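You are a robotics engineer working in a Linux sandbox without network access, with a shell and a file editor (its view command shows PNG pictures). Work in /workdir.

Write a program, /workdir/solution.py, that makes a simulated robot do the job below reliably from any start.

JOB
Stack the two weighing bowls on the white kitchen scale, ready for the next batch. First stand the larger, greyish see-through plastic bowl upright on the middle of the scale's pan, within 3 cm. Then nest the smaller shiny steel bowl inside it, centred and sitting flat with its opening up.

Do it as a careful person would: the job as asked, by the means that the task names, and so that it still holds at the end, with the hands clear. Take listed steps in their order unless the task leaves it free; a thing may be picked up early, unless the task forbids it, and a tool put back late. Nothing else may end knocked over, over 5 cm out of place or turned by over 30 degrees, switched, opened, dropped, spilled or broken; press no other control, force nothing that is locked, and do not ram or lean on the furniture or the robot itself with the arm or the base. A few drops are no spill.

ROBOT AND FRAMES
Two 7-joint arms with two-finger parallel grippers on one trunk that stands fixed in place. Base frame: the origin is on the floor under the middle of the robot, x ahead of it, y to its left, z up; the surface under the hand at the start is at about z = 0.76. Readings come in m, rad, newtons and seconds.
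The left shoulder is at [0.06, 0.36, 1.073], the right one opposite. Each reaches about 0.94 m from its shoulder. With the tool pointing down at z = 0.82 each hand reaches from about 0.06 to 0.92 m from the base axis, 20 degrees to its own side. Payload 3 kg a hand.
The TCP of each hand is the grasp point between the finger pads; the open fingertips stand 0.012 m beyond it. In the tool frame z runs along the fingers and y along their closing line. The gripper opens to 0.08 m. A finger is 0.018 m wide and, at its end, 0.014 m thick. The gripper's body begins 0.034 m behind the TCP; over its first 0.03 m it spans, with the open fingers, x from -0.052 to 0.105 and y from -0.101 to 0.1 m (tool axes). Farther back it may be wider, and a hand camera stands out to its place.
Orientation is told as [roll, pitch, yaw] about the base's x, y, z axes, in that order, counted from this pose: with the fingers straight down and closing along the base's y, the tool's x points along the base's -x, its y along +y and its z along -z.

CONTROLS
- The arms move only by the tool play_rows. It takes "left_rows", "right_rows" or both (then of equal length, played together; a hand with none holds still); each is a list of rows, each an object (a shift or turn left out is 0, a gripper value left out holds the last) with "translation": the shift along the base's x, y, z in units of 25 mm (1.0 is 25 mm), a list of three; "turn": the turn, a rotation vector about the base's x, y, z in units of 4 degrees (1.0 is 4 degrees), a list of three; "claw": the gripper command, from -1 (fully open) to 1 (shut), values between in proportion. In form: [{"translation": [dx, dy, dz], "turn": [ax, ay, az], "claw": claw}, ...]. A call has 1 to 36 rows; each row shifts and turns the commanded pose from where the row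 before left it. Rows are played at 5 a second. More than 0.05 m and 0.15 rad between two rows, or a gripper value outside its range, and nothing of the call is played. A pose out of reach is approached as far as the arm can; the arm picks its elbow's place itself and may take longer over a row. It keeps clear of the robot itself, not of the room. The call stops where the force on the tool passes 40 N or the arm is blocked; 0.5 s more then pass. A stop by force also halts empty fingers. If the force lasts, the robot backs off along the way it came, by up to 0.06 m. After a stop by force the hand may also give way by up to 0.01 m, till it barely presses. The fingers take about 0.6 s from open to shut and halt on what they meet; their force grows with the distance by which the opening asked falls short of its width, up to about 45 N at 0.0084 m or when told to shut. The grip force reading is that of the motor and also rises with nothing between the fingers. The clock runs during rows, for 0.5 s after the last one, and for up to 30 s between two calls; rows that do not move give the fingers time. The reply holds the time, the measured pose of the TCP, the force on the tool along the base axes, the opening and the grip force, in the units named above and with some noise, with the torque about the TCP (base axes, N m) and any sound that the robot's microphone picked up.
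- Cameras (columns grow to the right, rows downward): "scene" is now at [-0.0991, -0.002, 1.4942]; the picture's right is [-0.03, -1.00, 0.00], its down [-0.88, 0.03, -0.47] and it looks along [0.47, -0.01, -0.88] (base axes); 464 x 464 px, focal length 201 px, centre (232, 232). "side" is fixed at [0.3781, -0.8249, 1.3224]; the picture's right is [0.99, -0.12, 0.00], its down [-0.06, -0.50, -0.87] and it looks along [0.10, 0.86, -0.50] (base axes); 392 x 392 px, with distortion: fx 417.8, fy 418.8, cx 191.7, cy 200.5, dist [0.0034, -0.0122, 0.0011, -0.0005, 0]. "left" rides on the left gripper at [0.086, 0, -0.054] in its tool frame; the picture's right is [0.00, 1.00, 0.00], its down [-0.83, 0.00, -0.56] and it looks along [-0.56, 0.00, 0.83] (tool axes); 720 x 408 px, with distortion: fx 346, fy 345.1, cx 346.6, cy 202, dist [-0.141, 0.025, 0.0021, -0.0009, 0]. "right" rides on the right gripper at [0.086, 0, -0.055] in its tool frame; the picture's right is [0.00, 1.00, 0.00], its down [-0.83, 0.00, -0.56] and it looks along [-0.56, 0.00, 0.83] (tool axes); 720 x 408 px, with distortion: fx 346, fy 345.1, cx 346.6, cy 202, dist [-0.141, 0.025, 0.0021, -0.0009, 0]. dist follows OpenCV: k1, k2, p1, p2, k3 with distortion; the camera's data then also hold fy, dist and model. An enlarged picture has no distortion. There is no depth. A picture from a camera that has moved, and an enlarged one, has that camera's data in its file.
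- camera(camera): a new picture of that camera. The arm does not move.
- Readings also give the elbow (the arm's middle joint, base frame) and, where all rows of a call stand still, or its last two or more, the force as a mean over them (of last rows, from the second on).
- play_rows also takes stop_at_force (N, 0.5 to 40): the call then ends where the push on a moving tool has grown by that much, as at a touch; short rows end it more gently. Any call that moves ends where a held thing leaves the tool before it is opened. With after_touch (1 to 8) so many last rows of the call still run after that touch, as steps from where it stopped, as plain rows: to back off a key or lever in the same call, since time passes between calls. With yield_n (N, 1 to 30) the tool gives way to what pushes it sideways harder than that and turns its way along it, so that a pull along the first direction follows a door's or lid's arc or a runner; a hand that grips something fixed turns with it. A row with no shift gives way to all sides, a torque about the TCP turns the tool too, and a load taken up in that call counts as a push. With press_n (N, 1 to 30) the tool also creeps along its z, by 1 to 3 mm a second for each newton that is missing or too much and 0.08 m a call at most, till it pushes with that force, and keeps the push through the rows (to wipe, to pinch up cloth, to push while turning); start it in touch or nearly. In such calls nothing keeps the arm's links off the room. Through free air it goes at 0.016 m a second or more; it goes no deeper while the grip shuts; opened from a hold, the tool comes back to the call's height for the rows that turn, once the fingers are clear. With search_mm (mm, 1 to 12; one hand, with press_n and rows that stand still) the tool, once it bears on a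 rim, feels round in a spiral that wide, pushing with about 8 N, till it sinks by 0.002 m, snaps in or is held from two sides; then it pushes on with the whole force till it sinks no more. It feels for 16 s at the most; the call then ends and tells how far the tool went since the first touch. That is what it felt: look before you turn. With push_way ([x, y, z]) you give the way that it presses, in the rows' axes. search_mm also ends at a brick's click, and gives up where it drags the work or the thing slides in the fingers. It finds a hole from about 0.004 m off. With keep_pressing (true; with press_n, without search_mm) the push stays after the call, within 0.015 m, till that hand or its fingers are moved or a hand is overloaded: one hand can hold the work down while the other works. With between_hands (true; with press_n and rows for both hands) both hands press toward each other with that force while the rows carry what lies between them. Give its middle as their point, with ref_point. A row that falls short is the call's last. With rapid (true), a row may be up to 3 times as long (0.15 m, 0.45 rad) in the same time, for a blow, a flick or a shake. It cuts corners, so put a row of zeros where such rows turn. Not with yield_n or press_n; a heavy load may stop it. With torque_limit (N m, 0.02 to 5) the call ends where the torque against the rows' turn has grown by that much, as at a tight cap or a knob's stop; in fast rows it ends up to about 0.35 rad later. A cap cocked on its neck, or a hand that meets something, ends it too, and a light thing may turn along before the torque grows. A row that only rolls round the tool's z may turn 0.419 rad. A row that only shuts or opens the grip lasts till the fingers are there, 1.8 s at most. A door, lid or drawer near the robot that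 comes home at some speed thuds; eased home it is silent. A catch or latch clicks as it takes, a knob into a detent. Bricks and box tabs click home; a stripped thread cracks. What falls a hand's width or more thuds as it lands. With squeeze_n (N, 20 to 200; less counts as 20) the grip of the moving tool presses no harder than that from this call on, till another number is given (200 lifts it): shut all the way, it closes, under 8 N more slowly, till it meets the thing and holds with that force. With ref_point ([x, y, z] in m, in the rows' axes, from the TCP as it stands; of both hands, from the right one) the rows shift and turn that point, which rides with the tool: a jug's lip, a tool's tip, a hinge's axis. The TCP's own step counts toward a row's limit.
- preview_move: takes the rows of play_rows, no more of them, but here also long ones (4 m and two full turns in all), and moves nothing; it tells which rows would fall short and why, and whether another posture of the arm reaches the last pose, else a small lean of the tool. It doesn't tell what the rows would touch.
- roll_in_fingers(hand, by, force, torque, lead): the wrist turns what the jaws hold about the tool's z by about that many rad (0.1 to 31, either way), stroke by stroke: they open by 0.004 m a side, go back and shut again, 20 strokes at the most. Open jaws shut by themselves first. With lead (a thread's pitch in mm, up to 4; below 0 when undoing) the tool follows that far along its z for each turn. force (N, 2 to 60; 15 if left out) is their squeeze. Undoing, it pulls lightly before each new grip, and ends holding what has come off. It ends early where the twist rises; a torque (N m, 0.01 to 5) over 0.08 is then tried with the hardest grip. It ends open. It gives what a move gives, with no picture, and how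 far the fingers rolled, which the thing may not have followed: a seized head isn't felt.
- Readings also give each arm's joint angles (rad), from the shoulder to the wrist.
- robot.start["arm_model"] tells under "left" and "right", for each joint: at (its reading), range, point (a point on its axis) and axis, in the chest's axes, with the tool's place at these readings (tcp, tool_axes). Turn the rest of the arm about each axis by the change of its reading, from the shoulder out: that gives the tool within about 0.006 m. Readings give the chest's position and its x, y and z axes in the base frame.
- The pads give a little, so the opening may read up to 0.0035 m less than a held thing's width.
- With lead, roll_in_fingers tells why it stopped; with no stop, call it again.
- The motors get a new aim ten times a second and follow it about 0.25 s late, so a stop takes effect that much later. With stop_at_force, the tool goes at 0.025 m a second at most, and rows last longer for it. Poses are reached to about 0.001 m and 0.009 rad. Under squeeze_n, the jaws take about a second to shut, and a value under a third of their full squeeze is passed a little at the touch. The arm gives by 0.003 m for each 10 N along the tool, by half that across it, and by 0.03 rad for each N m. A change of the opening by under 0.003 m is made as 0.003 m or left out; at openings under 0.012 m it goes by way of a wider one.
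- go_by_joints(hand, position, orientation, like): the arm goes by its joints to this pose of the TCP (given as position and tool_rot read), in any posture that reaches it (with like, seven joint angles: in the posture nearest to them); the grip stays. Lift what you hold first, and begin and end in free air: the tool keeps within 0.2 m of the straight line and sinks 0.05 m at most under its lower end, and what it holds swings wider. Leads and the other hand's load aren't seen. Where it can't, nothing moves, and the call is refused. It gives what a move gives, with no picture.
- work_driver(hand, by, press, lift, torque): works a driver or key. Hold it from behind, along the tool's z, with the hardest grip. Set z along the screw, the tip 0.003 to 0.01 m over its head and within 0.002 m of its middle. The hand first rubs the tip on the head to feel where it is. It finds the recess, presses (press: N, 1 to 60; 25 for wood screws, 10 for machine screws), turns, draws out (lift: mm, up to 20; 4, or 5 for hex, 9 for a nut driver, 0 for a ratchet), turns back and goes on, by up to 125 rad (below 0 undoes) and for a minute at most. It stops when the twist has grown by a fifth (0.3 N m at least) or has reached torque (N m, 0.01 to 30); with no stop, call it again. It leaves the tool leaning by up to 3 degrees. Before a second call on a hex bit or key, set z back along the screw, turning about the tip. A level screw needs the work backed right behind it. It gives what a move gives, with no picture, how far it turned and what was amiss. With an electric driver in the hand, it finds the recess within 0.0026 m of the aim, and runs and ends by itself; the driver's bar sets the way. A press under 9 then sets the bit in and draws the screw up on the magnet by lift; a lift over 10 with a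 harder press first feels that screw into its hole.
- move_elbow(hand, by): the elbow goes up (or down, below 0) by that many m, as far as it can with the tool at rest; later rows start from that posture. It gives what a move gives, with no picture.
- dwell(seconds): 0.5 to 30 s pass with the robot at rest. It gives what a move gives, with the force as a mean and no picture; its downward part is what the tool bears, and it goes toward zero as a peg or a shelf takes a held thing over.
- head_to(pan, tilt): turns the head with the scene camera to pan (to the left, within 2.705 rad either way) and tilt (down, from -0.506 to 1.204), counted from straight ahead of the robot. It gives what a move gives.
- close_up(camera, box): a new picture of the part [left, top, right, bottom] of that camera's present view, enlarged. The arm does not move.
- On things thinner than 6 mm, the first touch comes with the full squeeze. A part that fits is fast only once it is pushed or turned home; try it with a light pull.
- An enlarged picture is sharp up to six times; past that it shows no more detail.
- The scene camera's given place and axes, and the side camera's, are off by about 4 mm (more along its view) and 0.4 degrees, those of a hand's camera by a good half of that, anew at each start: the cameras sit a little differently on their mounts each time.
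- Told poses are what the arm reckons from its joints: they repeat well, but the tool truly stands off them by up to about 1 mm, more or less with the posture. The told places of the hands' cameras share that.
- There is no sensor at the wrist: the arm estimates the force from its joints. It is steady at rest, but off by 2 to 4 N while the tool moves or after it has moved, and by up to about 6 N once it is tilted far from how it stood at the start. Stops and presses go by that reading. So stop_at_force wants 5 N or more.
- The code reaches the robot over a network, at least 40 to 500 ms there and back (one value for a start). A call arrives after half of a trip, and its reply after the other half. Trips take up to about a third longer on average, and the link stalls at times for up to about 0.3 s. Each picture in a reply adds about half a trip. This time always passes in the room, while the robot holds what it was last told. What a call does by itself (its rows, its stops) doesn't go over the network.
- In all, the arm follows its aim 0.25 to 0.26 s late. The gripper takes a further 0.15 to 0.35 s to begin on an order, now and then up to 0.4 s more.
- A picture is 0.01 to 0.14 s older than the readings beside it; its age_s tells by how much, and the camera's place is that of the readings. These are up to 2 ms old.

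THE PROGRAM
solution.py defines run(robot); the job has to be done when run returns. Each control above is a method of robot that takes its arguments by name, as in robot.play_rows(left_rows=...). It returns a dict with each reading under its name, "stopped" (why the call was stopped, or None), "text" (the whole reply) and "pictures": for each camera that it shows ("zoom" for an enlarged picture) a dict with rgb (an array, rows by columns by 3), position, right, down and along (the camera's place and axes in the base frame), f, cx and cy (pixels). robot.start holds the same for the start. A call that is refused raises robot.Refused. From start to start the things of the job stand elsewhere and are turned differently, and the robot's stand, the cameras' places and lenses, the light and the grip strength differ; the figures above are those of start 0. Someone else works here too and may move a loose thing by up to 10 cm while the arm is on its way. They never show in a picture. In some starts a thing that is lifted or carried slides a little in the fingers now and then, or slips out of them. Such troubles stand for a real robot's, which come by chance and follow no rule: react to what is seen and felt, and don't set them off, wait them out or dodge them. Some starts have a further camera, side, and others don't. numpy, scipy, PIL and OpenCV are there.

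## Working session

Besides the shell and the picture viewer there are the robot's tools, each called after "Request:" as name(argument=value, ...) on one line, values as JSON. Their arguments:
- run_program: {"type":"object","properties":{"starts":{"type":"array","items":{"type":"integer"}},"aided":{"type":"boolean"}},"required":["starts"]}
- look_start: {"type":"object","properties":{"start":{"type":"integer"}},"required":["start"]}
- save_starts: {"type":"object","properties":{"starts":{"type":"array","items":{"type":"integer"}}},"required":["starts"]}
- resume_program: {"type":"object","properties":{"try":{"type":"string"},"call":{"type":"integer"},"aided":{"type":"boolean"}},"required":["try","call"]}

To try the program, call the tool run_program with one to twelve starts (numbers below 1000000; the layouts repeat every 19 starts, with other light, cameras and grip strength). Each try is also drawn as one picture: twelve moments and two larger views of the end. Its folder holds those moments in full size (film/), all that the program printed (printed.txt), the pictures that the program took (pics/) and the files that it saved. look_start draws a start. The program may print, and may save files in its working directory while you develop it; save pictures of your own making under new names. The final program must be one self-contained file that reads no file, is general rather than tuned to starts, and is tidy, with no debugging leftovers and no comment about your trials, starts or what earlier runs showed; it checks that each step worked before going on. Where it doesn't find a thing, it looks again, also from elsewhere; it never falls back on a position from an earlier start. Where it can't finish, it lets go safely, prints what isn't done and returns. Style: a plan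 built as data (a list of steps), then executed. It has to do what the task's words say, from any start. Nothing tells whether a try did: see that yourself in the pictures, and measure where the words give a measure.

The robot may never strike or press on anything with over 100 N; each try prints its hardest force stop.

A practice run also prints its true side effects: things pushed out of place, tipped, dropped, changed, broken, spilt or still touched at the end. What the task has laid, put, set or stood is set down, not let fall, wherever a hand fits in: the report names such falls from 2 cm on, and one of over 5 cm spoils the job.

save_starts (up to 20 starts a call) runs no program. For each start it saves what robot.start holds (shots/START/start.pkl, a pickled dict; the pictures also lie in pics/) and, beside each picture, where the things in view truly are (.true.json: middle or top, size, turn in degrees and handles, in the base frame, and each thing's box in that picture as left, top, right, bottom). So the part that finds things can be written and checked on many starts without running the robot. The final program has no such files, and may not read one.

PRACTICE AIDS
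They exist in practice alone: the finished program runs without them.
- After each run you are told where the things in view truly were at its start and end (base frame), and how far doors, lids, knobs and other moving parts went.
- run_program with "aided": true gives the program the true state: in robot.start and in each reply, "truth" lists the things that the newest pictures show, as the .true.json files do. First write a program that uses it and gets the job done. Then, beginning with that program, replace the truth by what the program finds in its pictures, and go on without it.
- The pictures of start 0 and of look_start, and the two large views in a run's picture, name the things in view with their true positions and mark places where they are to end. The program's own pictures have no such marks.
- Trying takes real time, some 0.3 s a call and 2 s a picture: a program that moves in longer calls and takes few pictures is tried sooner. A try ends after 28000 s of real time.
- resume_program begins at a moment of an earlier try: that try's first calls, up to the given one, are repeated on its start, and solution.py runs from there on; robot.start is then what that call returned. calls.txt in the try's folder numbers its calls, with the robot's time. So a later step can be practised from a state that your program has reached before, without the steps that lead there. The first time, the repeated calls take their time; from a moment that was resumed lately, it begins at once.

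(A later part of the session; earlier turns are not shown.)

View /tmp/setbacks.png

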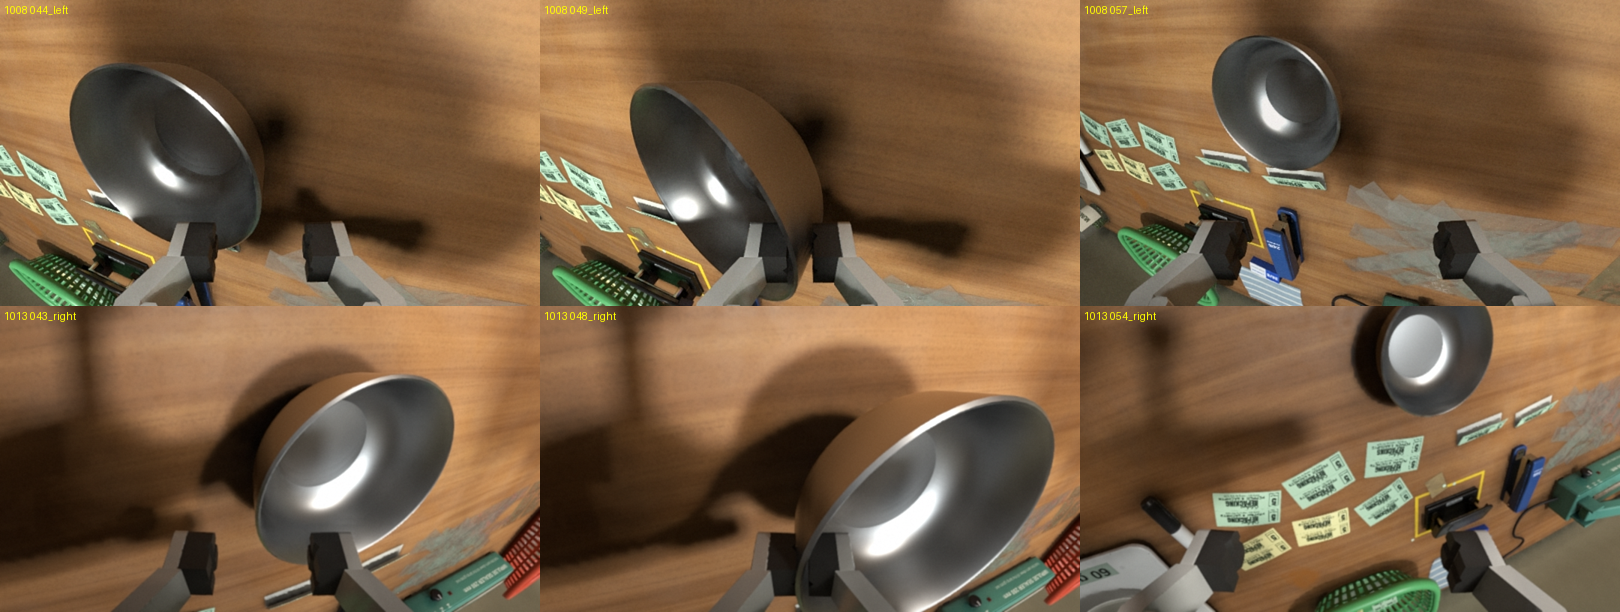

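Request:
run_program(starts=[1017,1018,1019,1020,1021,1022,1023,1024,1025])

```text
start 1017: the program ran to its end; ended at 105 s after 55 calls; force stops 0; side effects: none; picture: runs/014_start1017/film.png
truly, at the start (base frame, m): plastic bowl middle [0.335, -0.033, 0.79], turned 89.0 degrees; kitchen scale pan top [0.618, -0.2, 0.778], turned -90.0 degrees; steel bowl middle [0.404, 0.499, 0.785], turned 82.0 degrees; jar lid middle [0.84, -0.27, 0.869], turned -90.0 degrees; kitchen scale middle [0.6, -0.2, 0.769], turned -90.0 degrees; kitchen scale tare button middle [0.514, -0.255, 0.779], slid to -0.0 (shut 0.0, open 0.002); bean jar middle [0.84, -0.27, 0.816], turned -90.0 degrees; stapler arm middle [0.621, 0.43, 0.8], turned to -0.0 degrees (shut 0.0, open 4.0); punch lever middle [0.637, 0.3, 0.799], turned to -0.0 degrees (shut 0.0, open 22.0); staple magazine middle [0.621, 0.43, 0.785], turned to -0.0 degrees (shut 0.0, open 7.0); spice jar middle [0.76, 0.371, 1.38], turned -90.0 degrees; marker pen middle [0.51, -0.07, 0.769], turned -172.0 degrees; hole punch middle [0.64, 0.3, 0.77], turned -90.0 degrees; stapler middle [0.62, 0.43, 0.775], turned 180.0 degrees; spice jar middle [0.76, 0.308, 1.38], turned -90.0 degrees; spice jar middle [0.76, 0.434, 1.38], turned -90.0 degrees
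truly, at the end (base frame, m): plastic bowl middle [0.613, -0.199, 0.808], turned 68.0 degrees; kitchen scale pan top [0.618, -0.2, 0.778], turned -90.0 degrees; steel bowl middle [0.614, -0.201, 0.81], turned 99.0 degrees; sachet strip middle [0.505, 0.682, 0.761], its own corners [[0.507, 0.803, 0.761], [0.477, 0.8, 0.761], [0.502, 0.561, 0.762], [0.532, 0.565, 0.761]], 100% lying open; sachet strip middle [0.526, 0.633, 0.764], its own corners [[0.557, 0.749, 0.761], [0.528, 0.753, 0.764], [0.494, 0.516, 0.761], [0.524, 0.512, 0.761]], 100% lying open; sachet strip middle [0.54, 0.651, 0.763], its own corners [[0.517, 0.77, 0.762], [0.488, 0.76, 0.763], [0.561, 0.533, 0.762], [0.59, 0.542, 0.762]], 100% lying open; sachet strip middle [0.561, 0.672, 0.761], its own corners [[0.631, 0.771, 0.761], [0.604, 0.785, 0.761], [0.492, 0.573, 0.761], [0.518, 0.559, 0.761]], 100% lying open; sachet strip middle [0.572, 0.622, 0.762], its own corners [[0.664, 0.701, 0.762], [0.641, 0.721, 0.762], [0.481, 0.543, 0.761], [0.503, 0.523, 0.761]], 100% lying open; sachet strip middle [0.574, 0.676, 0.763], its own corners [[0.499, 0.77, 0.762], [0.478, 0.749, 0.762], [0.65, 0.582, 0.762], [0.671, 0.604, 0.761]], 100% lying open; sachet strip middle [0.579, 0.641, 0.761], its own corners [[0.529, 0.751, 0.761], [0.503, 0.735, 0.761], [0.63, 0.531, 0.762], [0.656, 0.547, 0.762]], 100% lying open; sachet strip middle [0.588, 0.613, 0.765], its own corners [[0.53, 0.719, 0.767], [0.506, 0.701, 0.765], [0.646, 0.507, 0.761], [0.67, 0.525, 0.761]], 100% lying open; sachet strip middle [0.573, 0.703, 0.763], its own corners [[0.658, 0.788, 0.761], [0.635, 0.807, 0.761], [0.488, 0.618, 0.761], [0.511, 0.599, 0.763]], 100% lying open; folded label card middle [0.501, 0.448, 0.765], its own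 corners [[0.488, 0.485, 0.774], [0.499, 0.408, 0.774], [0.495, 0.407, 0.762], [0.484, 0.485, 0.762]], 61% lying open; sachet strip middle [0.602, 0.636, 0.763], its own corners [[0.65, 0.746, 0.762], [0.621, 0.755, 0.762], [0.555, 0.525, 0.761], [0.584, 0.517, 0.761]], 100% lying open; sachet strip middle [0.59, 0.694, 0.762], its own corners [[0.584, 0.814, 0.762], [0.554, 0.809, 0.762], [0.596, 0.573, 0.761], [0.625, 0.578, 0.763]], 100% lying open; sachet strip middle [0.645, 0.651, 0.761], its own corners [[0.665, 0.77, 0.761], [0.635, 0.771, 0.761], [0.626, 0.532, 0.761], [0.656, 0.531, 0.761]], 100% lying open
truly, parts that move: kitchen scale tare button slides from 0 (shut) to 2 (open) mm: -0 at the start, -0 to -0 on the way, -0 at the end; stapler arm turns from 0 (shut) to 4 (open) degrees: -0 at the start, -0 to -0 on the way, -0 at the end; punch lever turns from 0 (shut) to 22 (open) degrees: -0 at the start, -0 to -0 on the way, -0 at the end; staple magazine turns from 0 (shut) to 7 (open) degrees: -0 at the start, -0 to -0 on the way, -0 at the end; punch pins slides from 0 (shut) to 8 (open) mm: -0 at the start, -0 to -0 on the way, -0 at the end
Step: find the scale and both bowls.
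Step: stand the plastic bowl on the middle of the pan.
Step: nest the steel bowl in the plastic bowl, centred and flat.
Done: the plastic bowl stands 3 mm from the pan's middle, the steel bowl 2 mm from its centre.

start 1018: the program ran to its end; ended at 118 s after 76 calls; force stops 0; side effects: none; picture: runs/014_start1018/film.png
truly, at the start (base frame, m): plastic bowl middle [0.346, -0.152, 0.79], turned -117.0 degrees; kitchen scale pan top [0.668, -0.3, 0.778], turned -90.0 degrees; steel bowl middle [0.414, 0.138, 0.785], turned -76.0 degrees; label card middle [0.55, 0.105, 0.761], its own corners [[0.533, 0.148, 0.76], [0.516, 0.072, 0.76], [0.567, 0.061, 0.76], [0.584, 0.138, 0.76]], 100% lying open; kitchen scale tare button middle [0.564, -0.355, 0.779], slid to -0.0 (shut 0.0, open 0.002); label card middle [0.55, 0.005, 0.761], its own corners [[0.515, 0.036, 0.76], [0.534, -0.039, 0.76], [0.585, -0.026, 0.76], [0.566, 0.049, 0.76]], 100% lying open; label card middle [0.625, 0.085, 0.761], its own corners [[0.586, 0.111, 0.761], [0.615, 0.039, 0.76], [0.664, 0.059, 0.76], [0.634, 0.131, 0.761]], 100% lying open; folded label card middle [0.55, 0.24, 0.765], its own corners [[0.539, 0.279, 0.774], [0.545, 0.201, 0.774], [0.541, 0.201, 0.761], [0.536, 0.278, 0.761]], 62% lying open; sachet offcut middle [0.629, 0.172, 0.761], its own corners [[0.605, 0.179, 0.761], [0.615, 0.151, 0.761], [0.652, 0.164, 0.761], [0.642, 0.193, 0.761]], 100% lying open; punch lever middle [0.687, 0.2, 0.799], turned to -0.0 degrees (shut 0.0, open 22.0); punch pins middle [0.681, 0.2, 0.795], slid to -0.0 (shut 0.0, open 0.008); label card middle [0.63, -0.01, 0.762], its own corners [[0.608, 0.031, 0.76], [0.6, -0.046, 0.76], [0.652, -0.051, 0.76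], [0.66, 0.026, 0.76]], 100% lying open; kitchen scale middle [0.65, -0.3, 0.769], turned -90.0 degrees; hole punch middle [0.69, 0.2, 0.77], turned -90.0 degrees; label card middle [0.555, -0.088, 0.762], its own corners [[0.544, -0.043, 0.76], [0.517, -0.116, 0.76], [0.566, -0.133, 0.76], [0.593, -0.06, 0.76]], 100% lying open; marker pen middle [0.56, -0.17, 0.769], turned -172.0 degrees
truly, at the end (base frame, m): plastic bowl middle [0.663, -0.3, 0.808], turned -139.0 degrees; kitchen scale pan top [0.668, -0.3, 0.778], turned -90.0 degrees; steel bowl middle [0.666, -0.297, 0.81], turned -100.0 degrees; sachet strip middle [0.555, 0.582, 0.761], its own corners [[0.557, 0.703, 0.761], [0.527, 0.7, 0.761], [0.552, 0.462, 0.762], [0.582, 0.465, 0.761]], 100% lying open; sachet strip middle [0.575, 0.533, 0.764], its own corners [[0.607, 0.649, 0.761], [0.577, 0.654, 0.764], [0.544, 0.417, 0.761], [0.574, 0.412, 0.761]], 100% lying open; sachet strip middle [0.589, 0.551, 0.763], its own corners [[0.567, 0.67, 0.762], [0.538, 0.661, 0.763], [0.611, 0.433, 0.762], [0.64, 0.442, 0.762]], 100% lying open; sachet strip middle [0.611, 0.572, 0.761], its own corners [[0.68, 0.671, 0.761], [0.654, 0.685, 0.761], [0.541, 0.473, 0.761], [0.568, 0.459, 0.761]], 100% lying open; sachet strip middle [0.623, 0.603, 0.763], its own corners [[0.708, 0.689, 0.761], [0.684, 0.707, 0.761], [0.537, 0.518, 0.761], [0.561, 0.499, 0.763]], 100% lying open; flat pouch middle [0.59, 0.745, 0.76], its own corners [[0.53, 0.773, 0.76], [0.53, 0.718, 0.76], [0.65, 0.717, 0.76], [0.65, 0.772, 0.76]], 100% lying open; sachet strip middle [0.624, 0.576, 0.763], its own corners [[0.548, 0.67, 0.762], [0.527, 0.649, 0.762], [0.699, 0.482, 0.762], [0.72, 0.504, 0.761]], 100% lying open; sachet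 strip middle [0.639, 0.594, 0.762], its own corners [[0.633, 0.715, 0.762], [0.604, 0.709, 0.762], [0.645, 0.474, 0.761], [0.675, 0.479, 0.763]], 100% lying open; sachet strip middle [0.622, 0.522, 0.762], its own corners [[0.713, 0.601, 0.762], [0.691, 0.621, 0.762], [0.531, 0.443, 0.761], [0.553, 0.423, 0.761]], 100% lying open; sachet strip middle [0.629, 0.541, 0.761], its own corners [[0.578, 0.651, 0.761], [0.553, 0.635, 0.761], [0.68, 0.432, 0.762], [0.705, 0.448, 0.762]], 100% lying open; sachet strip middle [0.637, 0.513, 0.765], its own corners [[0.58, 0.619, 0.767], [0.556, 0.601, 0.765], [0.696, 0.407, 0.761], [0.72, 0.425, 0.761]], 100% lying open; sachet strip middle [0.652, 0.536, 0.763], its own corners [[0.699, 0.646, 0.762], [0.671, 0.655, 0.762], [0.605, 0.425, 0.761], [0.634, 0.417, 0.761]], 100% lying open; flat pouch middle [0.59, 0.815, 0.76], its own corners [[0.528, 0.838, 0.76], [0.532, 0.784, 0.76], [0.652, 0.792, 0.76], [0.648, 0.847, 0.76]], 100% lying open
truly, parts that move: kitchen scale tare button slides from 0 (shut) to 2 (open) mm: -0 at the start, -0 to -0 on the way, -0 at the end; punch lever turns from 0 (shut) to 22 (open) degrees: -0 at the start, -0 to -0 on the way, -0 at the end; punch pins slides from 0 (shut) to 8 (open) mm: -0 at the start, -0 to -0 on the way, -0 at the end; stapler arm turns from 0 (shut) to 4 (open) degrees: -0 at the start, -0 to -0 on the way, -0 at the end; staple magazine turns from 0 (shut) to 7 (open) degrees: -0 at the start, -0 to -0 on the way, -0 at the end
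Step: find the scale and both bowls.
Step: stand the plastic bowl on the middle of the pan.
Setback: the plastic bowl has been moved.
Step: find the scale and both bowls.
Step: stand the plastic bowl on the middle of the pan.
Step: nest the steel bowl in the plastic bowl, centred and flat.
Setback: the steel bowl slipped out of the fingers.
Step: find the scale and both bowls.
Step: nest the steel bowl in the plastic bowl, centred and flat.
Done: the plastic bowl stands 3 mm from the pan's middle, the steel bowl 4 mm from its centre.

start 1019: the program ran to its end; ended at 101 s after 63 calls; force stops 0; side effects: none; picture: runs/014_start1019/film.png
truly, at the start (base frame, m): plastic bowl middle [0.389, 0.059, 0.79], turned 124.0 degrees; kitchen scale pan top [0.668, -0.25, 0.778], turned -90.0 degrees; steel bowl middle [0.392, 0.29, 0.785], turned 115.0 degrees; folded label card middle [0.55, 0.29, 0.765], its own corners [[0.54, 0.328, 0.774], [0.545, 0.251, 0.774], [0.541, 0.25, 0.761], [0.536, 0.328, 0.761]], 62% lying open; punch lever middle [0.687, 0.25, 0.799], turned to -0.0 degrees (shut 0.0, open 22.0); punch pins middle [0.681, 0.25, 0.795], slid to -0.0 (shut 0.0, open 0.008); sachet offcut middle [0.629, 0.222, 0.761], its own corners [[0.605, 0.229, 0.761], [0.615, 0.201, 0.761], [0.653, 0.214, 0.761], [0.642, 0.242, 0.761]], 100% lying open; label card middle [0.55, 0.155, 0.761], its own corners [[0.533, 0.198, 0.76], [0.517, 0.122, 0.76], [0.567, 0.111, 0.76], [0.584, 0.187, 0.76]], 100% lying open; stapler arm middle [0.671, 0.38, 0.8], turned to -0.0 degrees (shut 0.0, open 4.0); hole punch middle [0.69, 0.25, 0.77], turned -90.0 degrees; folded label card middle [0.551, 0.398, 0.765], its own corners [[0.538, 0.435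, 0.774], [0.549, 0.358, 0.774], [0.545, 0.357, 0.762], [0.534, 0.435, 0.762]], 61% lying open; staple magazine middle [0.671, 0.38, 0.785], turned to -0.0 degrees (shut 0.0, open 7.0); label card middle [0.625, 0.135, 0.761], its own corners [[0.586, 0.161, 0.761], [0.616, 0.089, 0.76], [0.664, 0.108, 0.76], [0.635, 0.181, 0.761]], 100% lying open; stapler middle [0.67, 0.38, 0.775], turned 180.0 degrees; label card middle [0.55, 0.055, 0.761], its own corners [[0.515, 0.086, 0.76], [0.534, 0.011, 0.76], [0.585, 0.023, 0.76], [0.566, 0.099, 0.76]], 100% lying open; kitchen scale tare button middle [0.564, -0.305, 0.779], slid to -0.0 (shut 0.0, open 0.002)
truly, at the end (base frame, m): plastic bowl middle [0.664, -0.254, 0.808], turned 107.0 degrees; kitchen scale pan top [0.668, -0.25, 0.778], turned -90.0 degrees; steel bowl middle [0.665, -0.251, 0.81], turned 86.0 degrees; sachet strip middle [0.555, 0.632, 0.761], its own corners [[0.557, 0.753, 0.761], [0.527, 0.75, 0.761], [0.552, 0.511, 0.762], [0.582, 0.515, 0.761]], 100% lying open; sachet strip middle [0.575, 0.583, 0.764], its own corners [[0.607, 0.699, 0.761], [0.577, 0.703, 0.764], [0.544, 0.466, 0.761], [0.574, 0.462, 0.761]], 100% lying open; sachet strip middle [0.59, 0.601, 0.763], its own corners [[0.567, 0.72, 0.762], [0.538, 0.71, 0.763], [0.611, 0.483, 0.762], [0.64, 0.491, 0.762]], 100% lying open; sachet strip middle [0.611, 0.622, 0.761], its own corners [[0.681, 0.721, 0.761], [0.654, 0.735, 0.761], [0.542, 0.523, 0.761], [0.568, 0.509, 0.761]], 100% lying open; sachet strip middle [0.624, 0.626, 0.763], its own corners [[0.549, 0.72, 0.762], [0.528, 0.699, 0.762], [0.7, 0.532, 0.762], [0.72, 0.554, 0.761]], 100% lying open; sachet strip middle [0.623, 0.653, 0.763], its own corners [[0.708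, 0.738, 0.761], [0.685, 0.757, 0.761], [0.538, 0.568, 0.761], [0.561, 0.549, 0.763]], 100% lying open; sachet strip middle [0.622, 0.572, 0.762], its own corners [[0.713, 0.651, 0.762], [0.691, 0.671, 0.762], [0.531, 0.493, 0.761], [0.553, 0.473, 0.761]], 100% lying open; sachet strip middle [0.629, 0.591, 0.761], its own corners [[0.579, 0.701, 0.761], [0.553, 0.685, 0.761], [0.68, 0.481, 0.762], [0.706, 0.497, 0.762]], 100% lying open; sachet strip middle [0.638, 0.563, 0.765], its own corners [[0.58, 0.669, 0.767], [0.556, 0.651, 0.765], [0.696, 0.457, 0.761], [0.72, 0.475, 0.761]], 100% lying open; sachet strip middle [0.64, 0.644, 0.762], its own corners [[0.634, 0.764, 0.762], [0.604, 0.759, 0.762], [0.646, 0.523, 0.761], [0.675, 0.528, 0.763]], 100% lying open; sachet strip middle [0.652, 0.586, 0.763], its own corners [[0.7, 0.696, 0.762], [0.671, 0.705, 0.762], [0.605, 0.475, 0.761], [0.634, 0.467, 0.761]], 100% lying open; flat pouch middle [0.59, 0.795, 0.76], its own corners [[0.53, 0.822, 0.76], [0.53, 0.767, 0.76], [0.65, 0.767, 0.76], [0.65, 0.822, 0.76]], 100% lying open; folded label card middle [0.551, 0.398, 0.765], its own corners [[0.538, 0.435, 0.774], [0.549, 0.358, 0.774], [0.545, 0.357, 0.762], [0.534, 0.435, 0.762]], 61% lying open
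truly, parts that move: punch lever turns from 0 (shut) to 22 (open) degrees: -0 at the start, -0 to -0 on the way, -0 at the end; punch pins slides from 0 (shut) to 8 (open) mm: -0 at the start, -0 to -0 on the way, -0 at the end; stapler arm turns from 0 (shut) to 4 (open) degrees: -0 at the start, -0 to -0 on the way, -0 at the end; staple magazine turns from 0 (shut) to 7 (open) degrees: -0 at the start, -0 to -0 on the way, -0 at the end; kitchen scale tare button slides from 0 (shut) to 2 (open) mm: -0 at the start, -0 to -0 on the way, -0 at the end
Step: find the scale and both bowls.
Step: stand the plastic bowl on the middle of the pan.
Step: nest the steel bowl in the plastic bowl, centred and flat.
Setback: the steel bowl has been moved.
Step: find the scale and both bowls.
Step: nest the steel bowl in the plastic bowl, centred and flat.
Done: the plastic bowl stands 4 mm from the pan's middle, the steel bowl 2 mm from its centre.

start 1020: the program ran to its end; ended at 117 s after 61 calls; force stops 0; side effects: none; picture: runs/014_start1020/film.png
truly, at the start (base frame, m): plastic bowl middle [0.346, -0.164, 0.79], turned -141.0 degrees; kitchen scale pan top [0.668, -0.3, 0.778], turned -90.0 degrees; steel bowl middle [0.358, 0.287, 0.785], turned 126.0 degrees; label card middle [0.55, 0.105, 0.761], its own corners [[0.533, 0.148, 0.76], [0.516, 0.072, 0.76], [0.567, 0.061, 0.76], [0.584, 0.138, 0.76]], 100% lying open; label card middle [0.55, 0.005, 0.761], its own corners [[0.515, 0.036, 0.76], [0.534, -0.039, 0.76], [0.585, -0.026, 0.76], [0.566, 0.049, 0.76]], 100% lying open; label card middle [0.625, 0.085, 0.761], its own corners [[0.586, 0.111, 0.761], [0.615, 0.039, 0.76], [0.664, 0.059, 0.76], [0.634, 0.131,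 0.761]], 100% lying open; label card middle [0.63, -0.01, 0.762], its own corners [[0.608, 0.031, 0.76], [0.6, -0.046, 0.76], [0.652, -0.051, 0.76], [0.66, 0.026, 0.76]], 100% lying open; folded label card middle [0.55, 0.24, 0.765], its own corners [[0.539, 0.279, 0.774], [0.545, 0.201, 0.774], [0.541, 0.201, 0.761], [0.536, 0.278, 0.761]], 62% lying open; sachet offcut middle [0.629, 0.172, 0.761], its own corners [[0.605, 0.179, 0.761], [0.615, 0.151, 0.761], [0.652, 0.164, 0.761], [0.642, 0.193, 0.761]], 100% lying open; kitchen scale tare button middle [0.564, -0.355, 0.779], slid to -0.0 (shut 0.0, open 0.002); label card middle [0.555, -0.088, 0.762], its own corners [[0.544, -0.043, 0.76], [0.517, -0.116, 0.76], [0.566, -0.133, 0.76], [0.593, -0.06, 0.76]], 100% lying open; punch pins middle [0.681, 0.2, 0.795], slid to -0.0 (shut 0.0, open 0.008); punch lever middle [0.687, 0.2, 0.799], turned to -0.0 degrees (shut 0.0, open 22.0); hole punch middle [0.69, 0.2, 0.77], turned -90.0 degrees; label card middle [0.632, -0.105, 0.761], its own corners [[0.599, -0.072, 0.76], [0.614, -0.148, 0.76], [0.665, -0.138, 0.76], [0.65, -0.062, 0.76]], 100% lying open; marker pen middle [0.56, -0.17, 0.769], turned -172.0 degrees
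truly, at the end (base frame, m): plastic bowl middle [0.666, -0.304, 0.808], turned -160.0 degrees; kitchen scale pan top [0.668, -0.3, 0.778], turned -90.0 degrees; steel bowl middle [0.67, -0.301, 0.81], turned 106.0 degrees; sachet strip middle [0.555, 0.582, 0.761], its own corners [[0.557, 0.703, 0.761], [0.527, 0.7, 0.761], [0.552, 0.462, 0.762], [0.582, 0.465, 0.761]], 100% lying open; sachet strip middle [0.575, 0.533, 0.764], its own corners [[0.607, 0.649, 0.761], [0.577, 0.654, 0.764], [0.544, 0.417, 0.761], [0.574, 0.412, 0.761]], 100% lying open; sachet strip middle [0.589, 0.551, 0.763], its own corners [[0.567, 0.67, 0.762], [0.538, 0.661, 0.763], [0.611, 0.433, 0.762], [0.64, 0.442, 0.762]], 100% lying open; sachet strip middle [0.611, 0.572, 0.761], its own corners [[0.68, 0.671, 0.761], [0.654, 0.685, 0.761], [0.541, 0.473, 0.761], [0.568, 0.459, 0.761]], 100% lying open; sachet strip middle [0.623, 0.603, 0.763], its own corners [[0.708, 0.689, 0.761], [0.684, 0.707, 0.761], [0.537, 0.518, 0.761], [0.561, 0.499, 0.763]], 100% lying open; flat pouch middle [0.59, 0.745, 0.76], its own corners [[0.53, 0.773, 0.76], [0.53, 0.718, 0.76], [0.65, 0.717, 0.76], [0.65, 0.772, 0.76]], 100% lying open; sachet strip middle [0.624, 0.576, 0.763], its own corners [[0.548, 0.67, 0.762], [0.527, 0.649, 0.762], [0.699, 0.482, 0.762], [0.72, 0.504, 0.761]], 100% lying open; sachet strip middle [0.622, 0.522, 0.762], its own corners [[0.713, 0.601, 0.762], [0.691, 0.621, 0.762], [0.531, 0.443, 0.761], [0.553, 0.423, 0.761]], 100% lying open; sachet strip middle [0.639, 0.594, 0.762], its own corners [[0.633, 0.715, 0.762], [0.604, 0.709, 0.762], [0.645, 0.474, 0.761], [0.675, 0.479, 0.763]], 100% lying open; sachet strip middle [0.629, 0.541, 0.761], its own corners [[0.578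, 0.651, 0.761], [0.553, 0.635, 0.761], [0.68, 0.432, 0.762], [0.705, 0.448, 0.762]], 100% lying open; sachet strip middle [0.637, 0.513, 0.765], its own corners [[0.58, 0.619, 0.767], [0.556, 0.601, 0.765], [0.696, 0.407, 0.761], [0.72, 0.425, 0.761]], 100% lying open; sachet strip middle [0.652, 0.536, 0.763], its own corners [[0.699, 0.646, 0.762], [0.671, 0.655, 0.762], [0.605, 0.425, 0.761], [0.634, 0.417, 0.761]], 100% lying open; flat pouch middle [0.59, 0.815, 0.76], its own corners [[0.528, 0.838, 0.76], [0.532, 0.784, 0.76], [0.652, 0.792, 0.76], [0.648, 0.847, 0.76]], 100% lying open
truly, parts that move: kitchen scale tare button slides from 0 (shut) to 2 (open) mm: -0 at the start, -0 to -0 on the way, -0 at the end; punch pins slides from 0 (shut) to 8 (open) mm: -0 at the start, -0 to -0 on the way, -0 at the end; punch lever turns from 0 (shut) to 22 (open) degrees: -0 at the start, -0 to -0 on the way, -0 at the end; stapler arm turns from 0 (shut) to 4 (open) degrees: -0 at the start, -0 to -0 on the way, -0 at the end; staple magazine turns from 0 (shut) to 7 (open) degrees: -0 at the start, -0 to -0 on the way, -0 at the end
Step: find the scale and both bowls.
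Step: stand the plastic bowl on the middle of the pan.
Setback: the plastic bowl has been moved.
Step: find the scale and both bowls.
Step: stand the plastic bowl on the middle of the pan.
Step: nest the steel bowl in the plastic bowl, centred and flat.
Done: the plastic bowl stands 4 mm from the pan's middle, the steel bowl 5 mm from its centre.

start 1021: the program ran to its end; ended at 90 s after 55 calls; force stops 0; side effects: none; picture: runs/014_start1021/film.png
truly, at the start (base frame, m): plastic bowl middle [0.314, -0.173, 0.79], turned -93.0 degrees; kitchen scale pan top [0.618, -0.3, 0.778], turned -90.0 degrees; steel bowl middle [0.322, 0.33, 0.785], turned -33.0 degrees; punch lever middle [0.637, 0.2, 0.799], turned to -0.0 degrees (shut 0.0, open 22.0); label card middle [0.5, 0.105, 0.761], its own corners [[0.483, 0.148, 0.76], [0.467, 0.072, 0.76], [0.517, 0.061, 0.76], [0.534, 0.138, 0.76]], 100% lying open; sachet offcut middle [0.579, 0.172, 0.761], its own corners [[0.555, 0.179, 0.761], [0.565, 0.151, 0.761], [0.603, 0.164, 0.761], [0.592, 0.192, 0.761]], 100% lying open; label card middle [0.575, 0.085, 0.761], its own corners [[0.536, 0.111, 0.761], [0.565, 0.039, 0.76], [0.614, 0.058, 0.76], [0.585, 0.131, 0.761]], 100% lying open; folded label card middle [0.5, 0.24, 0.765], its own corners [[0.49, 0.278, 0.774], [0.495, 0.201, 0.774], [0.491, 0.2, 0.761], [0.486, 0.278, 0.761]], 62% lying open; hole punch middle [0.64, 0.2, 0.77], turned -90.0 degrees; label card middle [0.5, 0.005, 0.761], its own corners [[0.465, 0.036, 0.76], [0.484, -0.039, 0.76], [0.535, -0.027, 0.76], [0.516, 0.049, 0.76]], 100% lying open; stapler arm middle [0.621, 0.33, 0.8], turned to -0.0 degrees (shut 0.0, open 4.0); label card middle [0.58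, -0.01, 0.762], its own corners [[0.558, 0.031, 0.76], [0.55, -0.046, 0.76], [0.602, -0.052, 0.76], [0.61, 0.026, 0.76]], 100% lying open; staple magazine middle [0.621, 0.33, 0.785], turned to -0.0 degrees (shut 0.0, open 7.0); folded label card middle [0.501, 0.348, 0.765], its own corners [[0.488, 0.385, 0.774], [0.499, 0.308, 0.774], [0.495, 0.307, 0.762], [0.484, 0.385, 0.762]], 61% lying open; stapler middle [0.62, 0.33, 0.775], turned 180.0 degrees; kitchen scale tare button middle [0.514, -0.355, 0.779], slid to -0.0 (shut 0.0, open 0.002)
truly, at the end (base frame, m): plastic bowl middle [0.615, -0.302, 0.808], turned -128.0 degrees; kitchen scale pan top [0.618, -0.3, 0.778], turned -90.0 degrees; steel bowl middle [0.617, -0.3, 0.81], turned -48.0 degrees; sachet strip middle [0.505, 0.582, 0.761], its own corners [[0.507, 0.703, 0.761], [0.477, 0.7, 0.761], [0.502, 0.461, 0.762], [0.532, 0.465, 0.761]], 100% lying open; sachet strip middle [0.525, 0.533, 0.764], its own corners [[0.557, 0.649, 0.761], [0.527, 0.653, 0.764], [0.494, 0.416, 0.761], [0.524, 0.412, 0.761]], 100% lying open; sachet strip middle [0.54, 0.551, 0.763], its own corners [[0.517, 0.67, 0.762], [0.488, 0.66, 0.763], [0.561, 0.433, 0.762], [0.59, 0.442, 0.762]], 100% lying open; sachet strip middle [0.561, 0.572, 0.761], its own corners [[0.631, 0.671, 0.761], [0.604, 0.685, 0.761], [0.492, 0.473, 0.761], [0.518, 0.459, 0.761]], 100% lying open; sachet strip middle [0.573, 0.603, 0.763], its own corners [[0.658, 0.688, 0.761], [0.635, 0.707, 0.761], [0.488, 0.518, 0.761], [0.511, 0.499, 0.763]], 100% lying open; sachet strip middle [0.574, 0.576, 0.763], its own corners [[0.499, 0.67, 0.762], [0.478, 0.649, 0.762], [0.65, 0.482, 0.762], [0.67, 0.504, 0.761]], 100% lying open; flat pouch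 middle [0.54, 0.745, 0.76], its own corners [[0.48, 0.772, 0.76], [0.48, 0.717, 0.76], [0.6, 0.717, 0.76], [0.6, 0.772, 0.76]], 100% lying open; sachet strip middle [0.59, 0.594, 0.762], its own corners [[0.584, 0.714, 0.762], [0.554, 0.709, 0.762], [0.596, 0.473, 0.761], [0.625, 0.478, 0.763]], 100% lying open; sachet strip middle [0.579, 0.541, 0.761], its own corners [[0.529, 0.651, 0.761], [0.503, 0.635, 0.761], [0.63, 0.431, 0.762], [0.656, 0.447, 0.762]], 100% lying open; sachet strip middle [0.572, 0.522, 0.762], its own corners [[0.663, 0.601, 0.762], [0.641, 0.621, 0.762], [0.481, 0.443, 0.761], [0.503, 0.423, 0.761]], 100% lying open; sachet strip middle [0.588, 0.513, 0.765], its own corners [[0.53, 0.619, 0.767], [0.506, 0.601, 0.765], [0.646, 0.407, 0.761], [0.67, 0.425, 0.761]], 100% lying open; sachet strip middle [0.602, 0.536, 0.763], its own corners [[0.65, 0.646, 0.762], [0.621, 0.655, 0.762], [0.555, 0.425, 0.761], [0.584, 0.417, 0.761]], 100% lying open; flat pouch middle [0.54, 0.815, 0.76], its own corners [[0.478, 0.838, 0.76], [0.482, 0.783, 0.76], [0.602, 0.792, 0.76], [0.598, 0.847, 0.76]], 100% lying open
truly, parts that move: punch lever turns from 0 (shut) to 22 (open) degrees: -0 at the start, -0 to -0 on the way, -0 at the end; stapler arm turns from 0 (shut) to 4 (open) degrees: -0 at the start, -0 to -0 on the way, -0 at the end; staple magazine turns from 0 (shut) to 7 (open) degrees: -0 at the start, -0 to -0 on the way, -0 at the end; kitchen scale tare button slides from 0 (shut) to 2 (open) mm: -0 at the start, -0 to -0 on the way, -0 at the end; punch pins slides from 0 (shut) to 8 (open) mm: -0 at the start, -0 to -0 on the way, -0 at the end
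Step: find the scale and both bowls.
Step: stand the plastic bowl on the middle of the pan.
Step: nest the steel bowl in the plastic bowl, centred and flat.
Done: the plastic bowl stands 2 mm from the pan's middle, the steel bowl 3 mm from its centre.

start 1022: the program ran to its end; ended at 108 s after 61 calls; force stops 0; side effects: none; picture: runs/014_start1022/film.png
truly, at the start (base frame, m): plastic bowl middle [0.377, -0.172, 0.79], turned -175.0 degrees; kitchen scale pan top [0.668, -0.25, 0.778], turned -90.0 degrees; steel bowl middle [0.389, 0.205, 0.785], turned -147.0 degrees; label card middle [0.55, 0.055, 0.761], its own corners [[0.515, 0.086, 0.76], [0.534, 0.011, 0.76], [0.585, 0.024, 0.76], [0.566, 0.099, 0.76]], 100% lying open; label card middle [0.55, 0.155, 0.761], its own corners [[0.533, 0.198, 0.76], [0.516, 0.122, 0.76], [0.567, 0.111, 0.76], [0.584, 0.188, 0.76]], 100% lying open; label card middle [0.625, 0.135, 0.761], its own corners [[0.586, 0.161, 0.761], [0.615, 0.089, 0.76], [0.664, 0.109, 0.76], [0.634, 0.181, 0.761]], 100% lying open; label card middle [0.63, 0.04, 0.762], its own corners [[0.608, 0.081, 0.76], [0.6, 0.004, 0.76], [0.652, -0.001, 0.76], [0.66, 0.076, 0.76]], 100% lying open; punch lever middle [0.687, 0.25, 0.799], turned to -0.0 degrees (shut 0.0, open 22.0); label card middle [0.555, -0.038, 0.762], its own corners [[0.544, 0.007, 0.76], [0.517, -0.066, 0.76], [0.566, -0.083, 0.76], [0.593, -0.01, 0.76]], 100% lying open; sachet offcut middle [0.629, 0.222, 0.761], its own corners [[0.605, 0.229, 0.761], [0.615, 0.201, 0.761], [0.652, 0.214, 0.761], [0.642, 0.243, 0.761]], 100% lying open; label card middle [0.632, -0.055, 0.761], its own corners [[0.599, -0.022, 0.76], [0.614, -0.098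, 0.76], [0.665, -0.088, 0.76], [0.65, -0.012, 0.76]], 100% lying open; kitchen scale tare button middle [0.564, -0.305, 0.779], slid to -0.0 (shut 0.0, open 0.002); folded label card middle [0.55, 0.29, 0.765], its own corners [[0.539, 0.329, 0.774], [0.545, 0.251, 0.774], [0.541, 0.251, 0.761], [0.536, 0.328, 0.761]], 62% lying open; hole punch middle [0.69, 0.25, 0.77], turned -90.0 degrees; marker pen middle [0.56, -0.12, 0.769], turned -172.0 degrees; kitchen scale middle [0.65, -0.25, 0.769], turned -90.0 degrees
truly, at the end (base frame, m): plastic bowl middle [0.664, -0.251, 0.808], turned 166.0 degrees; kitchen scale pan top [0.668, -0.25, 0.778], turned -90.0 degrees; steel bowl middle [0.666, -0.248, 0.81], turned -170.0 degrees; sachet strip middle [0.555, 0.632, 0.761], its own corners [[0.557, 0.753, 0.761], [0.527, 0.75, 0.761], [0.552, 0.512, 0.762], [0.582, 0.515, 0.761]], 100% lying open; sachet strip middle [0.575, 0.583, 0.764], its own corners [[0.607, 0.699, 0.761], [0.577, 0.704, 0.764], [0.544, 0.467, 0.761], [0.574, 0.462, 0.761]], 100% lying open; sachet strip middle [0.589, 0.601, 0.763], its own corners [[0.567, 0.72, 0.762], [0.538, 0.711, 0.763], [0.611, 0.483, 0.762], [0.64, 0.492, 0.762]], 100% lying open; sachet strip middle [0.611, 0.622, 0.761], its own corners [[0.68, 0.721, 0.761], [0.654, 0.735, 0.761], [0.541, 0.523, 0.761], [0.568, 0.509, 0.761]], 100% lying open; sachet strip middle [0.624, 0.626, 0.763], its own corners [[0.548, 0.72, 0.762], [0.527, 0.699, 0.762], [0.699, 0.532, 0.762], [0.72, 0.554, 0.761]], 100% lying open; sachet strip middle [0.623, 0.653, 0.763], its own corners [[0.708, 0.739, 0.761], [0.684, 0.757, 0.761], [0.537, 0.568, 0.761], [0.561, 0.549, 0.763]], 100% lying open; sachet strip middle [0.622, 0.572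, 0.762], its own corners [[0.713, 0.651, 0.762], [0.691, 0.671, 0.762], [0.531, 0.493, 0.761], [0.553, 0.473, 0.761]], 100% lying open; sachet strip middle [0.629, 0.591, 0.761], its own corners [[0.578, 0.701, 0.761], [0.553, 0.685, 0.761], [0.68, 0.482, 0.762], [0.705, 0.498, 0.762]], 100% lying open; sachet strip middle [0.637, 0.563, 0.765], its own corners [[0.58, 0.669, 0.767], [0.556, 0.651, 0.765], [0.696, 0.457, 0.761], [0.72, 0.475, 0.761]], 100% lying open; sachet strip middle [0.639, 0.644, 0.762], its own corners [[0.633, 0.765, 0.762], [0.604, 0.759, 0.762], [0.645, 0.524, 0.761], [0.675, 0.529, 0.763]], 100% lying open; sachet strip middle [0.652, 0.586, 0.763], its own corners [[0.699, 0.696, 0.762], [0.671, 0.705, 0.762], [0.605, 0.475, 0.761], [0.634, 0.467, 0.761]], 100% lying open; flat pouch middle [0.59, 0.795, 0.76], its own corners [[0.53, 0.823, 0.76], [0.53, 0.768, 0.76], [0.65, 0.767, 0.76], [0.65, 0.822, 0.76]], 100% lying open; folded label card middle [0.551, 0.398, 0.765], its own corners [[0.538, 0.435, 0.774], [0.549, 0.358, 0.774], [0.545, 0.358, 0.762], [0.534, 0.435, 0.762]], 61% lying open
truly, parts that move: punch lever turns from 0 (shut) to 22 (open) degrees: -0 at the start, -0 to -0 on the way, -0 at the end; kitchen scale tare button slides from 0 (shut) to 2 (open) mm: -0 at the start, -0 to -0 on the way, -0 at the end; stapler arm turns from 0 (shut) to 4 (open) degrees: -0 at the start, -0 to -0 on the way, -0 at the end; punch pins slides from 0 (shut) to 8 (open) mm: -0 at the start, -0 to -0 on the way, -0 at the end
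Step: find the scale and both bowls.
Step: stand the plastic bowl on the middle of the pan.
Setback: the plastic bowl has been moved.
Step: find the scale and both bowls.
Step: stand the plastic bowl on the middle of the pan.
Step: nest the steel bowl in the plastic bowl, centred and flat.
Done: the plastic bowl stands 4 mm from the pan's middle, the steel bowl 4 mm from its centre.

start 1023: the program ran to its end; ended at 143 s after 82 calls; force stops 0; side effects: none; picture: runs/014_start1023/film.png
truly, at the start (base frame, m): plastic bowl middle [0.409, -0.042, 0.79], turned -45.0 degrees; kitchen scale pan top [0.718, -0.25, 0.778], turned -90.0 degrees; steel bowl middle [0.364, 0.318, 0.785], turned -178.0 degrees; kitchen scale tare button middle [0.614, -0.305, 0.779], slid to -0.0 (shut 0.0, open 0.002); punch lever middle [0.737, 0.25, 0.799], turned to -0.0 degrees (shut 0.0, open 22.0); punch pins middle [0.731, 0.25, 0.795], slid to -0.0 (shut 0.0, open 0.008); kitchen scale middle [0.7, -0.25, 0.769], turned -90.0 degrees; label card middle [0.6, 0.155, 0.761], its own corners [[0.583, 0.198, 0.76], [0.566, 0.122, 0.76], [0.617, 0.111, 0.76], [0.634, 0.188, 0.76]], 100% lying open; sachet offcut middle [0.679, 0.222, 0.761], its own corners [[0.655, 0.229, 0.761], [0.665, 0.201, 0.761], [0.702, 0.214, 0.761], [0.692, 0.243, 0.761]], 100% lying open; folded label card middle [0.6, 0.29, 0.765], its own corners [[0.589, 0.329, 0.774], [0.595, 0.251, 0.774], [0.591, 0.251, 0.761], [0.586, 0.328, 0.761]], 62% lying open; label card middle [0.675, 0.135, 0.761], its own corners [[0.636, 0.161, 0.761], [0.665, 0.089, 0.76], [0.714, 0.109, 0.76], [0.684, 0.181, 0.761]], 100% lying open; hole punch middle [0.74, 0.25, 0.77], turned -90.0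 degrees; marker pen middle [0.61, -0.12, 0.769], turned -172.0 degrees; stapler arm middle [0.721, 0.38, 0.8], turned to -0.0 degrees (shut 0.0, open 4.0); label card middle [0.6, 0.055, 0.761], its own corners [[0.565, 0.086, 0.76], [0.584, 0.011, 0.76], [0.635, 0.024, 0.76], [0.616, 0.099, 0.76]], 100% lying open; staple magazine middle [0.721, 0.38, 0.785], turned to -0.0 degrees (shut 0.0, open 7.0)
truly, at the end (base frame, m): plastic bowl middle [0.714, -0.249, 0.808], turned -67.0 degrees; kitchen scale pan top [0.718, -0.25, 0.778], turned -90.0 degrees; steel bowl middle [0.716, -0.247, 0.81], turned 159.0 degrees; sachet strip middle [0.605, 0.632, 0.761], its own corners [[0.607, 0.753, 0.761], [0.577, 0.75, 0.761], [0.602, 0.512, 0.762], [0.632, 0.515, 0.761]], 100% lying open; sachet strip middle [0.625, 0.583, 0.764], its own corners [[0.657, 0.699, 0.761], [0.627, 0.704, 0.764], [0.594, 0.467, 0.761], [0.624, 0.462, 0.761]], 100% lying open; sachet strip middle [0.639, 0.601, 0.763], its own corners [[0.617, 0.72, 0.762], [0.588, 0.711, 0.763], [0.661, 0.483, 0.762], [0.69, 0.492, 0.762]], 100% lying open; sachet strip middle [0.661, 0.622, 0.761], its own corners [[0.73, 0.721, 0.761], [0.704, 0.735, 0.761], [0.591, 0.523, 0.761], [0.618, 0.509, 0.761]], 100% lying open; sachet strip middle [0.674, 0.626, 0.763], its own corners [[0.598, 0.72, 0.762], [0.577, 0.699, 0.762], [0.749, 0.532, 0.762], [0.77, 0.554, 0.761]], 100% lying open; sachet strip middle [0.673, 0.653, 0.763], its own corners [[0.758, 0.739, 0.761], [0.734, 0.757, 0.761], [0.587, 0.568, 0.761], [0.611, 0.549, 0.763]], 100% lying open; sachet strip middle [0.672, 0.572, 0.762], its own corners [[0.763, 0.651, 0.762], [0.741, 0.671, 0.762], [0.581, 0.493, 0.761], [0.603, 0.473, 0.761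]], 100% lying open; sachet strip middle [0.679, 0.591, 0.761], its own corners [[0.628, 0.701, 0.761], [0.603, 0.685, 0.761], [0.73, 0.482, 0.762], [0.755, 0.498, 0.762]], 100% lying open; sachet strip middle [0.687, 0.563, 0.765], its own corners [[0.63, 0.669, 0.767], [0.606, 0.651, 0.765], [0.746, 0.457, 0.761], [0.77, 0.475, 0.761]], 100% lying open; sachet strip middle [0.689, 0.644, 0.762], its own corners [[0.683, 0.765, 0.762], [0.654, 0.759, 0.762], [0.695, 0.524, 0.761], [0.725, 0.529, 0.763]], 100% lying open; folded label card middle [0.601, 0.398, 0.765], its own corners [[0.588, 0.435, 0.774], [0.599, 0.358, 0.774], [0.595, 0.358, 0.762], [0.584, 0.435, 0.762]], 61% lying open; flat pouch middle [0.64, 0.795, 0.76], its own corners [[0.58, 0.823, 0.76], [0.58, 0.768, 0.76], [0.7, 0.767, 0.76], [0.7, 0.822, 0.76]], 100% lying open; sachet strip middle [0.702, 0.586, 0.763], its own corners [[0.749, 0.696, 0.762], [0.721, 0.705, 0.762], [0.655, 0.475, 0.761], [0.684, 0.467, 0.761]], 100% lying open
truly, parts that move: kitchen scale tare button slides from 0 (shut) to 2 (open) mm: -0 at the start, -0 to -0 on the way, -0 at the end; punch lever turns from 0 (shut) to 22 (open) degrees: -0 at the start, -0 to -0 on the way, -0 at the end; punch pins slides from 0 (shut) to 8 (open) mm: -0 at the start, -0 to -0 on the way, -0 at the end; stapler arm turns from 0 (shut) to 4 (open) degrees: -0 at the start, -0 to -0 on the way, -0 at the end; staple magazine turns from 0 (shut) to 7 (open) degrees: -0 at the start, -0 to -0 on the way, -0 at the end
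Step: find the scale and both bowls.
Step: stand the plastic bowl on the middle of the pan.
Setback: the plastic bowl has been moved.
Step: find the scale and both bowls.
Step: stand the plastic bowl on the middle of the pan.
Setback: the plastic bowl has slid too far in the fingers.
Step: find the scale and both bowls.
Step: stand the plastic bowl on the middle of the pan.
Step: nest the steel bowl in the plastic bowl, centred and flat.
Done: the plastic bowl stands 2 mm from the pan's middle, the steel bowl 2 mm from its centre.

start 1024: the program ran to its end; ended at 84 s after 53 calls; force stops 0; side effects: none; picture: runs/014_start1024/film.png
truly, at the start (base frame, m): plastic bowl middle [0.366, -0.023, 0.79], turned 180.0 degrees; kitchen scale pan top [0.668, -0.25, 0.778], turned -90.0 degrees; steel bowl middle [0.419, 0.253, 0.785], turned 23.0 degrees; kitchen scale tare button middle [0.564, -0.305, 0.779], slid to -0.0 (shut 0.0, open 0.002); spice jar middle [0.81, 0.258, 1.38], turned -90.0 degrees; kitchen scale middle [0.65, -0.25, 0.769], turned -90.0 degrees; spice jar middle [0.81, 0.321, 1.38], turned -90.0 degrees; marker pen middle [0.56, -0.12, 0.769], turned -172.0 degrees; punch lever middle [0.687, 0.25, 0.799], turned to -0.0 degrees (shut 0.0, open 22.0); punch pins middle [0.681, 0.25, 0.795], slid to -0.0 (shut 0.0, open 0.008); spice jar middle [0.81, 0.384, 1.38], turned -90.0 degrees; spice jar lid middle [0.81, 0.258, 1.426], turned -90.0 degrees; glass storage jar middle [0.841, 0.13, 1.412], turned -90.0 degrees; sachet offcut middle [0.629, 0.222, 0.761], its own corners [[0.605, 0.229, 0.761], [0.615, 0.201, 0.761], [0.653, 0.214, 0.761], [0.642, 0.242, 0.761]], 100% lying open; spice jar lid middle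 [0.81, 0.321, 1.426], turned -90.0 degrees; hole punch middle [0.69, 0.25, 0.77], turned -90.0 degrees
truly, at the end (base frame, m): plastic bowl middle [0.664, -0.253, 0.808], turned 161.0 degrees; kitchen scale pan top [0.668, -0.25, 0.778], turned -90.0 degrees; steel bowl middle [0.666, -0.251, 0.81], turned 6.0 degrees; sachet strip middle [0.555, 0.632, 0.761], its own corners [[0.557, 0.753, 0.761], [0.527, 0.75, 0.761], [0.552, 0.511, 0.762], [0.582, 0.515, 0.761]], 100% lying open; sachet strip middle [0.575, 0.583, 0.764], its own corners [[0.607, 0.699, 0.761], [0.577, 0.703, 0.764], [0.544, 0.466, 0.761], [0.574, 0.462, 0.761]], 100% lying open; sachet strip middle [0.59, 0.601, 0.763], its own corners [[0.567, 0.72, 0.762], [0.538, 0.71, 0.763], [0.611, 0.483, 0.762], [0.64, 0.491, 0.762]], 100% lying open; sachet strip middle [0.611, 0.622, 0.761], its own corners [[0.681, 0.721, 0.761], [0.654, 0.735, 0.761], [0.542, 0.523, 0.761], [0.568, 0.509, 0.761]], 100% lying open; sachet strip middle [0.624, 0.626, 0.763], its own corners [[0.549, 0.72, 0.762], [0.528, 0.699, 0.762], [0.7, 0.532, 0.762], [0.72, 0.554, 0.761]], 100% lying open; sachet strip middle [0.623, 0.653, 0.763], its own corners [[0.708, 0.738, 0.761], [0.685, 0.757, 0.761], [0.538, 0.568, 0.761], [0.561, 0.549, 0.763]], 100% lying open; sachet strip middle [0.622, 0.572, 0.762], its own corners [[0.713, 0.651, 0.762], [0.691, 0.671, 0.762], [0.531, 0.493, 0.761], [0.553, 0.473, 0.761]], 100% lying open; sachet strip middle [0.629, 0.591, 0.761], its own corners [[0.579, 0.701, 0.761], [0.553, 0.685, 0.761], [0.68, 0.481, 0.762], [0.706, 0.497, 0.762]], 100% lying open; sachet strip middle [0.638, 0.563, 0.765], its own corners [[0.58, 0.669, 0.767], [0.556, 0.651, 0.765], [0.696, 0.457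, 0.761], [0.72, 0.475, 0.761]], 100% lying open; sachet strip middle [0.64, 0.644, 0.762], its own corners [[0.634, 0.764, 0.762], [0.604, 0.759, 0.762], [0.646, 0.523, 0.761], [0.675, 0.528, 0.763]], 100% lying open; sachet strip middle [0.652, 0.586, 0.763], its own corners [[0.7, 0.696, 0.762], [0.671, 0.705, 0.762], [0.605, 0.475, 0.761], [0.634, 0.467, 0.761]], 100% lying open; flat pouch middle [0.59, 0.795, 0.76], its own corners [[0.53, 0.822, 0.76], [0.53, 0.767, 0.76], [0.65, 0.767, 0.76], [0.65, 0.822, 0.76]], 100% lying open; folded label card middle [0.551, 0.398, 0.765], its own corners [[0.538, 0.435, 0.774], [0.549, 0.358, 0.774], [0.545, 0.357, 0.762], [0.534, 0.435, 0.762]], 61% lying open
truly, parts that move: kitchen scale tare button slides from 0 (shut) to 2 (open) mm: -0 at the start, -0 to -0 on the way, -0 at the end; punch lever turns from 0 (shut) to 22 (open) degrees: -0 at the start, -0 to -0 on the way, -0 at the end; punch pins slides from 0 (shut) to 8 (open) mm: -0 at the start, -0 to -0 on the way, -0 at the end; stapler arm turns from 0 (shut) to 4 (open) degrees: -0 at the start, -0 to -0 on the way, -0 at the end; staple magazine turns from 0 (shut) to 7 (open) degrees: -0 at the start, -0 to -0 on the way, -0 at the end
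Step: find the scale and both bowls.
Step: stand the plastic bowl on the middle of the pan.
Step: nest the steel bowl in the plastic bowl, centred and flat.
Done: the plastic bowl stands 3 mm from the pan's middle, the steel bowl 3 mm from its centre.

start 1025: the program ran to its end; ended at 131 s after 65 calls; force stops 0; side effects: none; picture: runs/014_start1025/film.png
truly, at the start (base frame, m): plastic bowl middle [0.323, -0.037, 0.79], turned -2.0 degrees; kitchen scale pan top [0.668, -0.25, 0.778], turned -90.0 degrees; steel bowl middle [0.452, 0.455, 0.785], turned 96.0 degrees; marker pen middle [0.56, -0.12, 0.769], turned -172.0 degrees; spice jar middle [0.81, 0.321, 1.38], turned -90.0 degrees; spice jar middle [0.81, 0.258, 1.38], turned -90.0 degrees; spice jar middle [0.81, 0.384, 1.38], turned -90.0 degrees; label card middle [0.555, -0.038, 0.762], its own corners [[0.544, 0.007, 0.76], [0.517, -0.066, 0.76], [0.566, -0.084, 0.76], [0.593, -0.011, 0.76]], 100% lying open; label card middle [0.632, -0.055, 0.761], its own corners [[0.599, -0.022, 0.76], [0.614, -0.098, 0.76], [0.665, -0.089, 0.76], [0.65, -0.012, 0.76]], 100% lying open; kitchen scale middle [0.65, -0.25, 0.769], turned -90.0 degrees; punch lever middle [0.687, 0.25, 0.799], turned to -0.0 degrees (shut 0.0, open 22.0); kitchen scale tare button middle [0.564, -0.305, 0.779], slid to -0.0 (shut 0.0, open 0.002); punch pins middle [0.681, 0.25, 0.795], slid to -0.0 (shut 0.0, open 0.008); stapler arm middle [0.671, 0.38, 0.8], turned to -0.0 degrees (shut 0.0, open 4.0); staple magazine middle [0.671, 0.38, 0.785], turned to -0.0 degrees (shut 0.0, open 7.0); spice jar lid middle [0.81, 0.321, 1.426], turned -90.0 degrees
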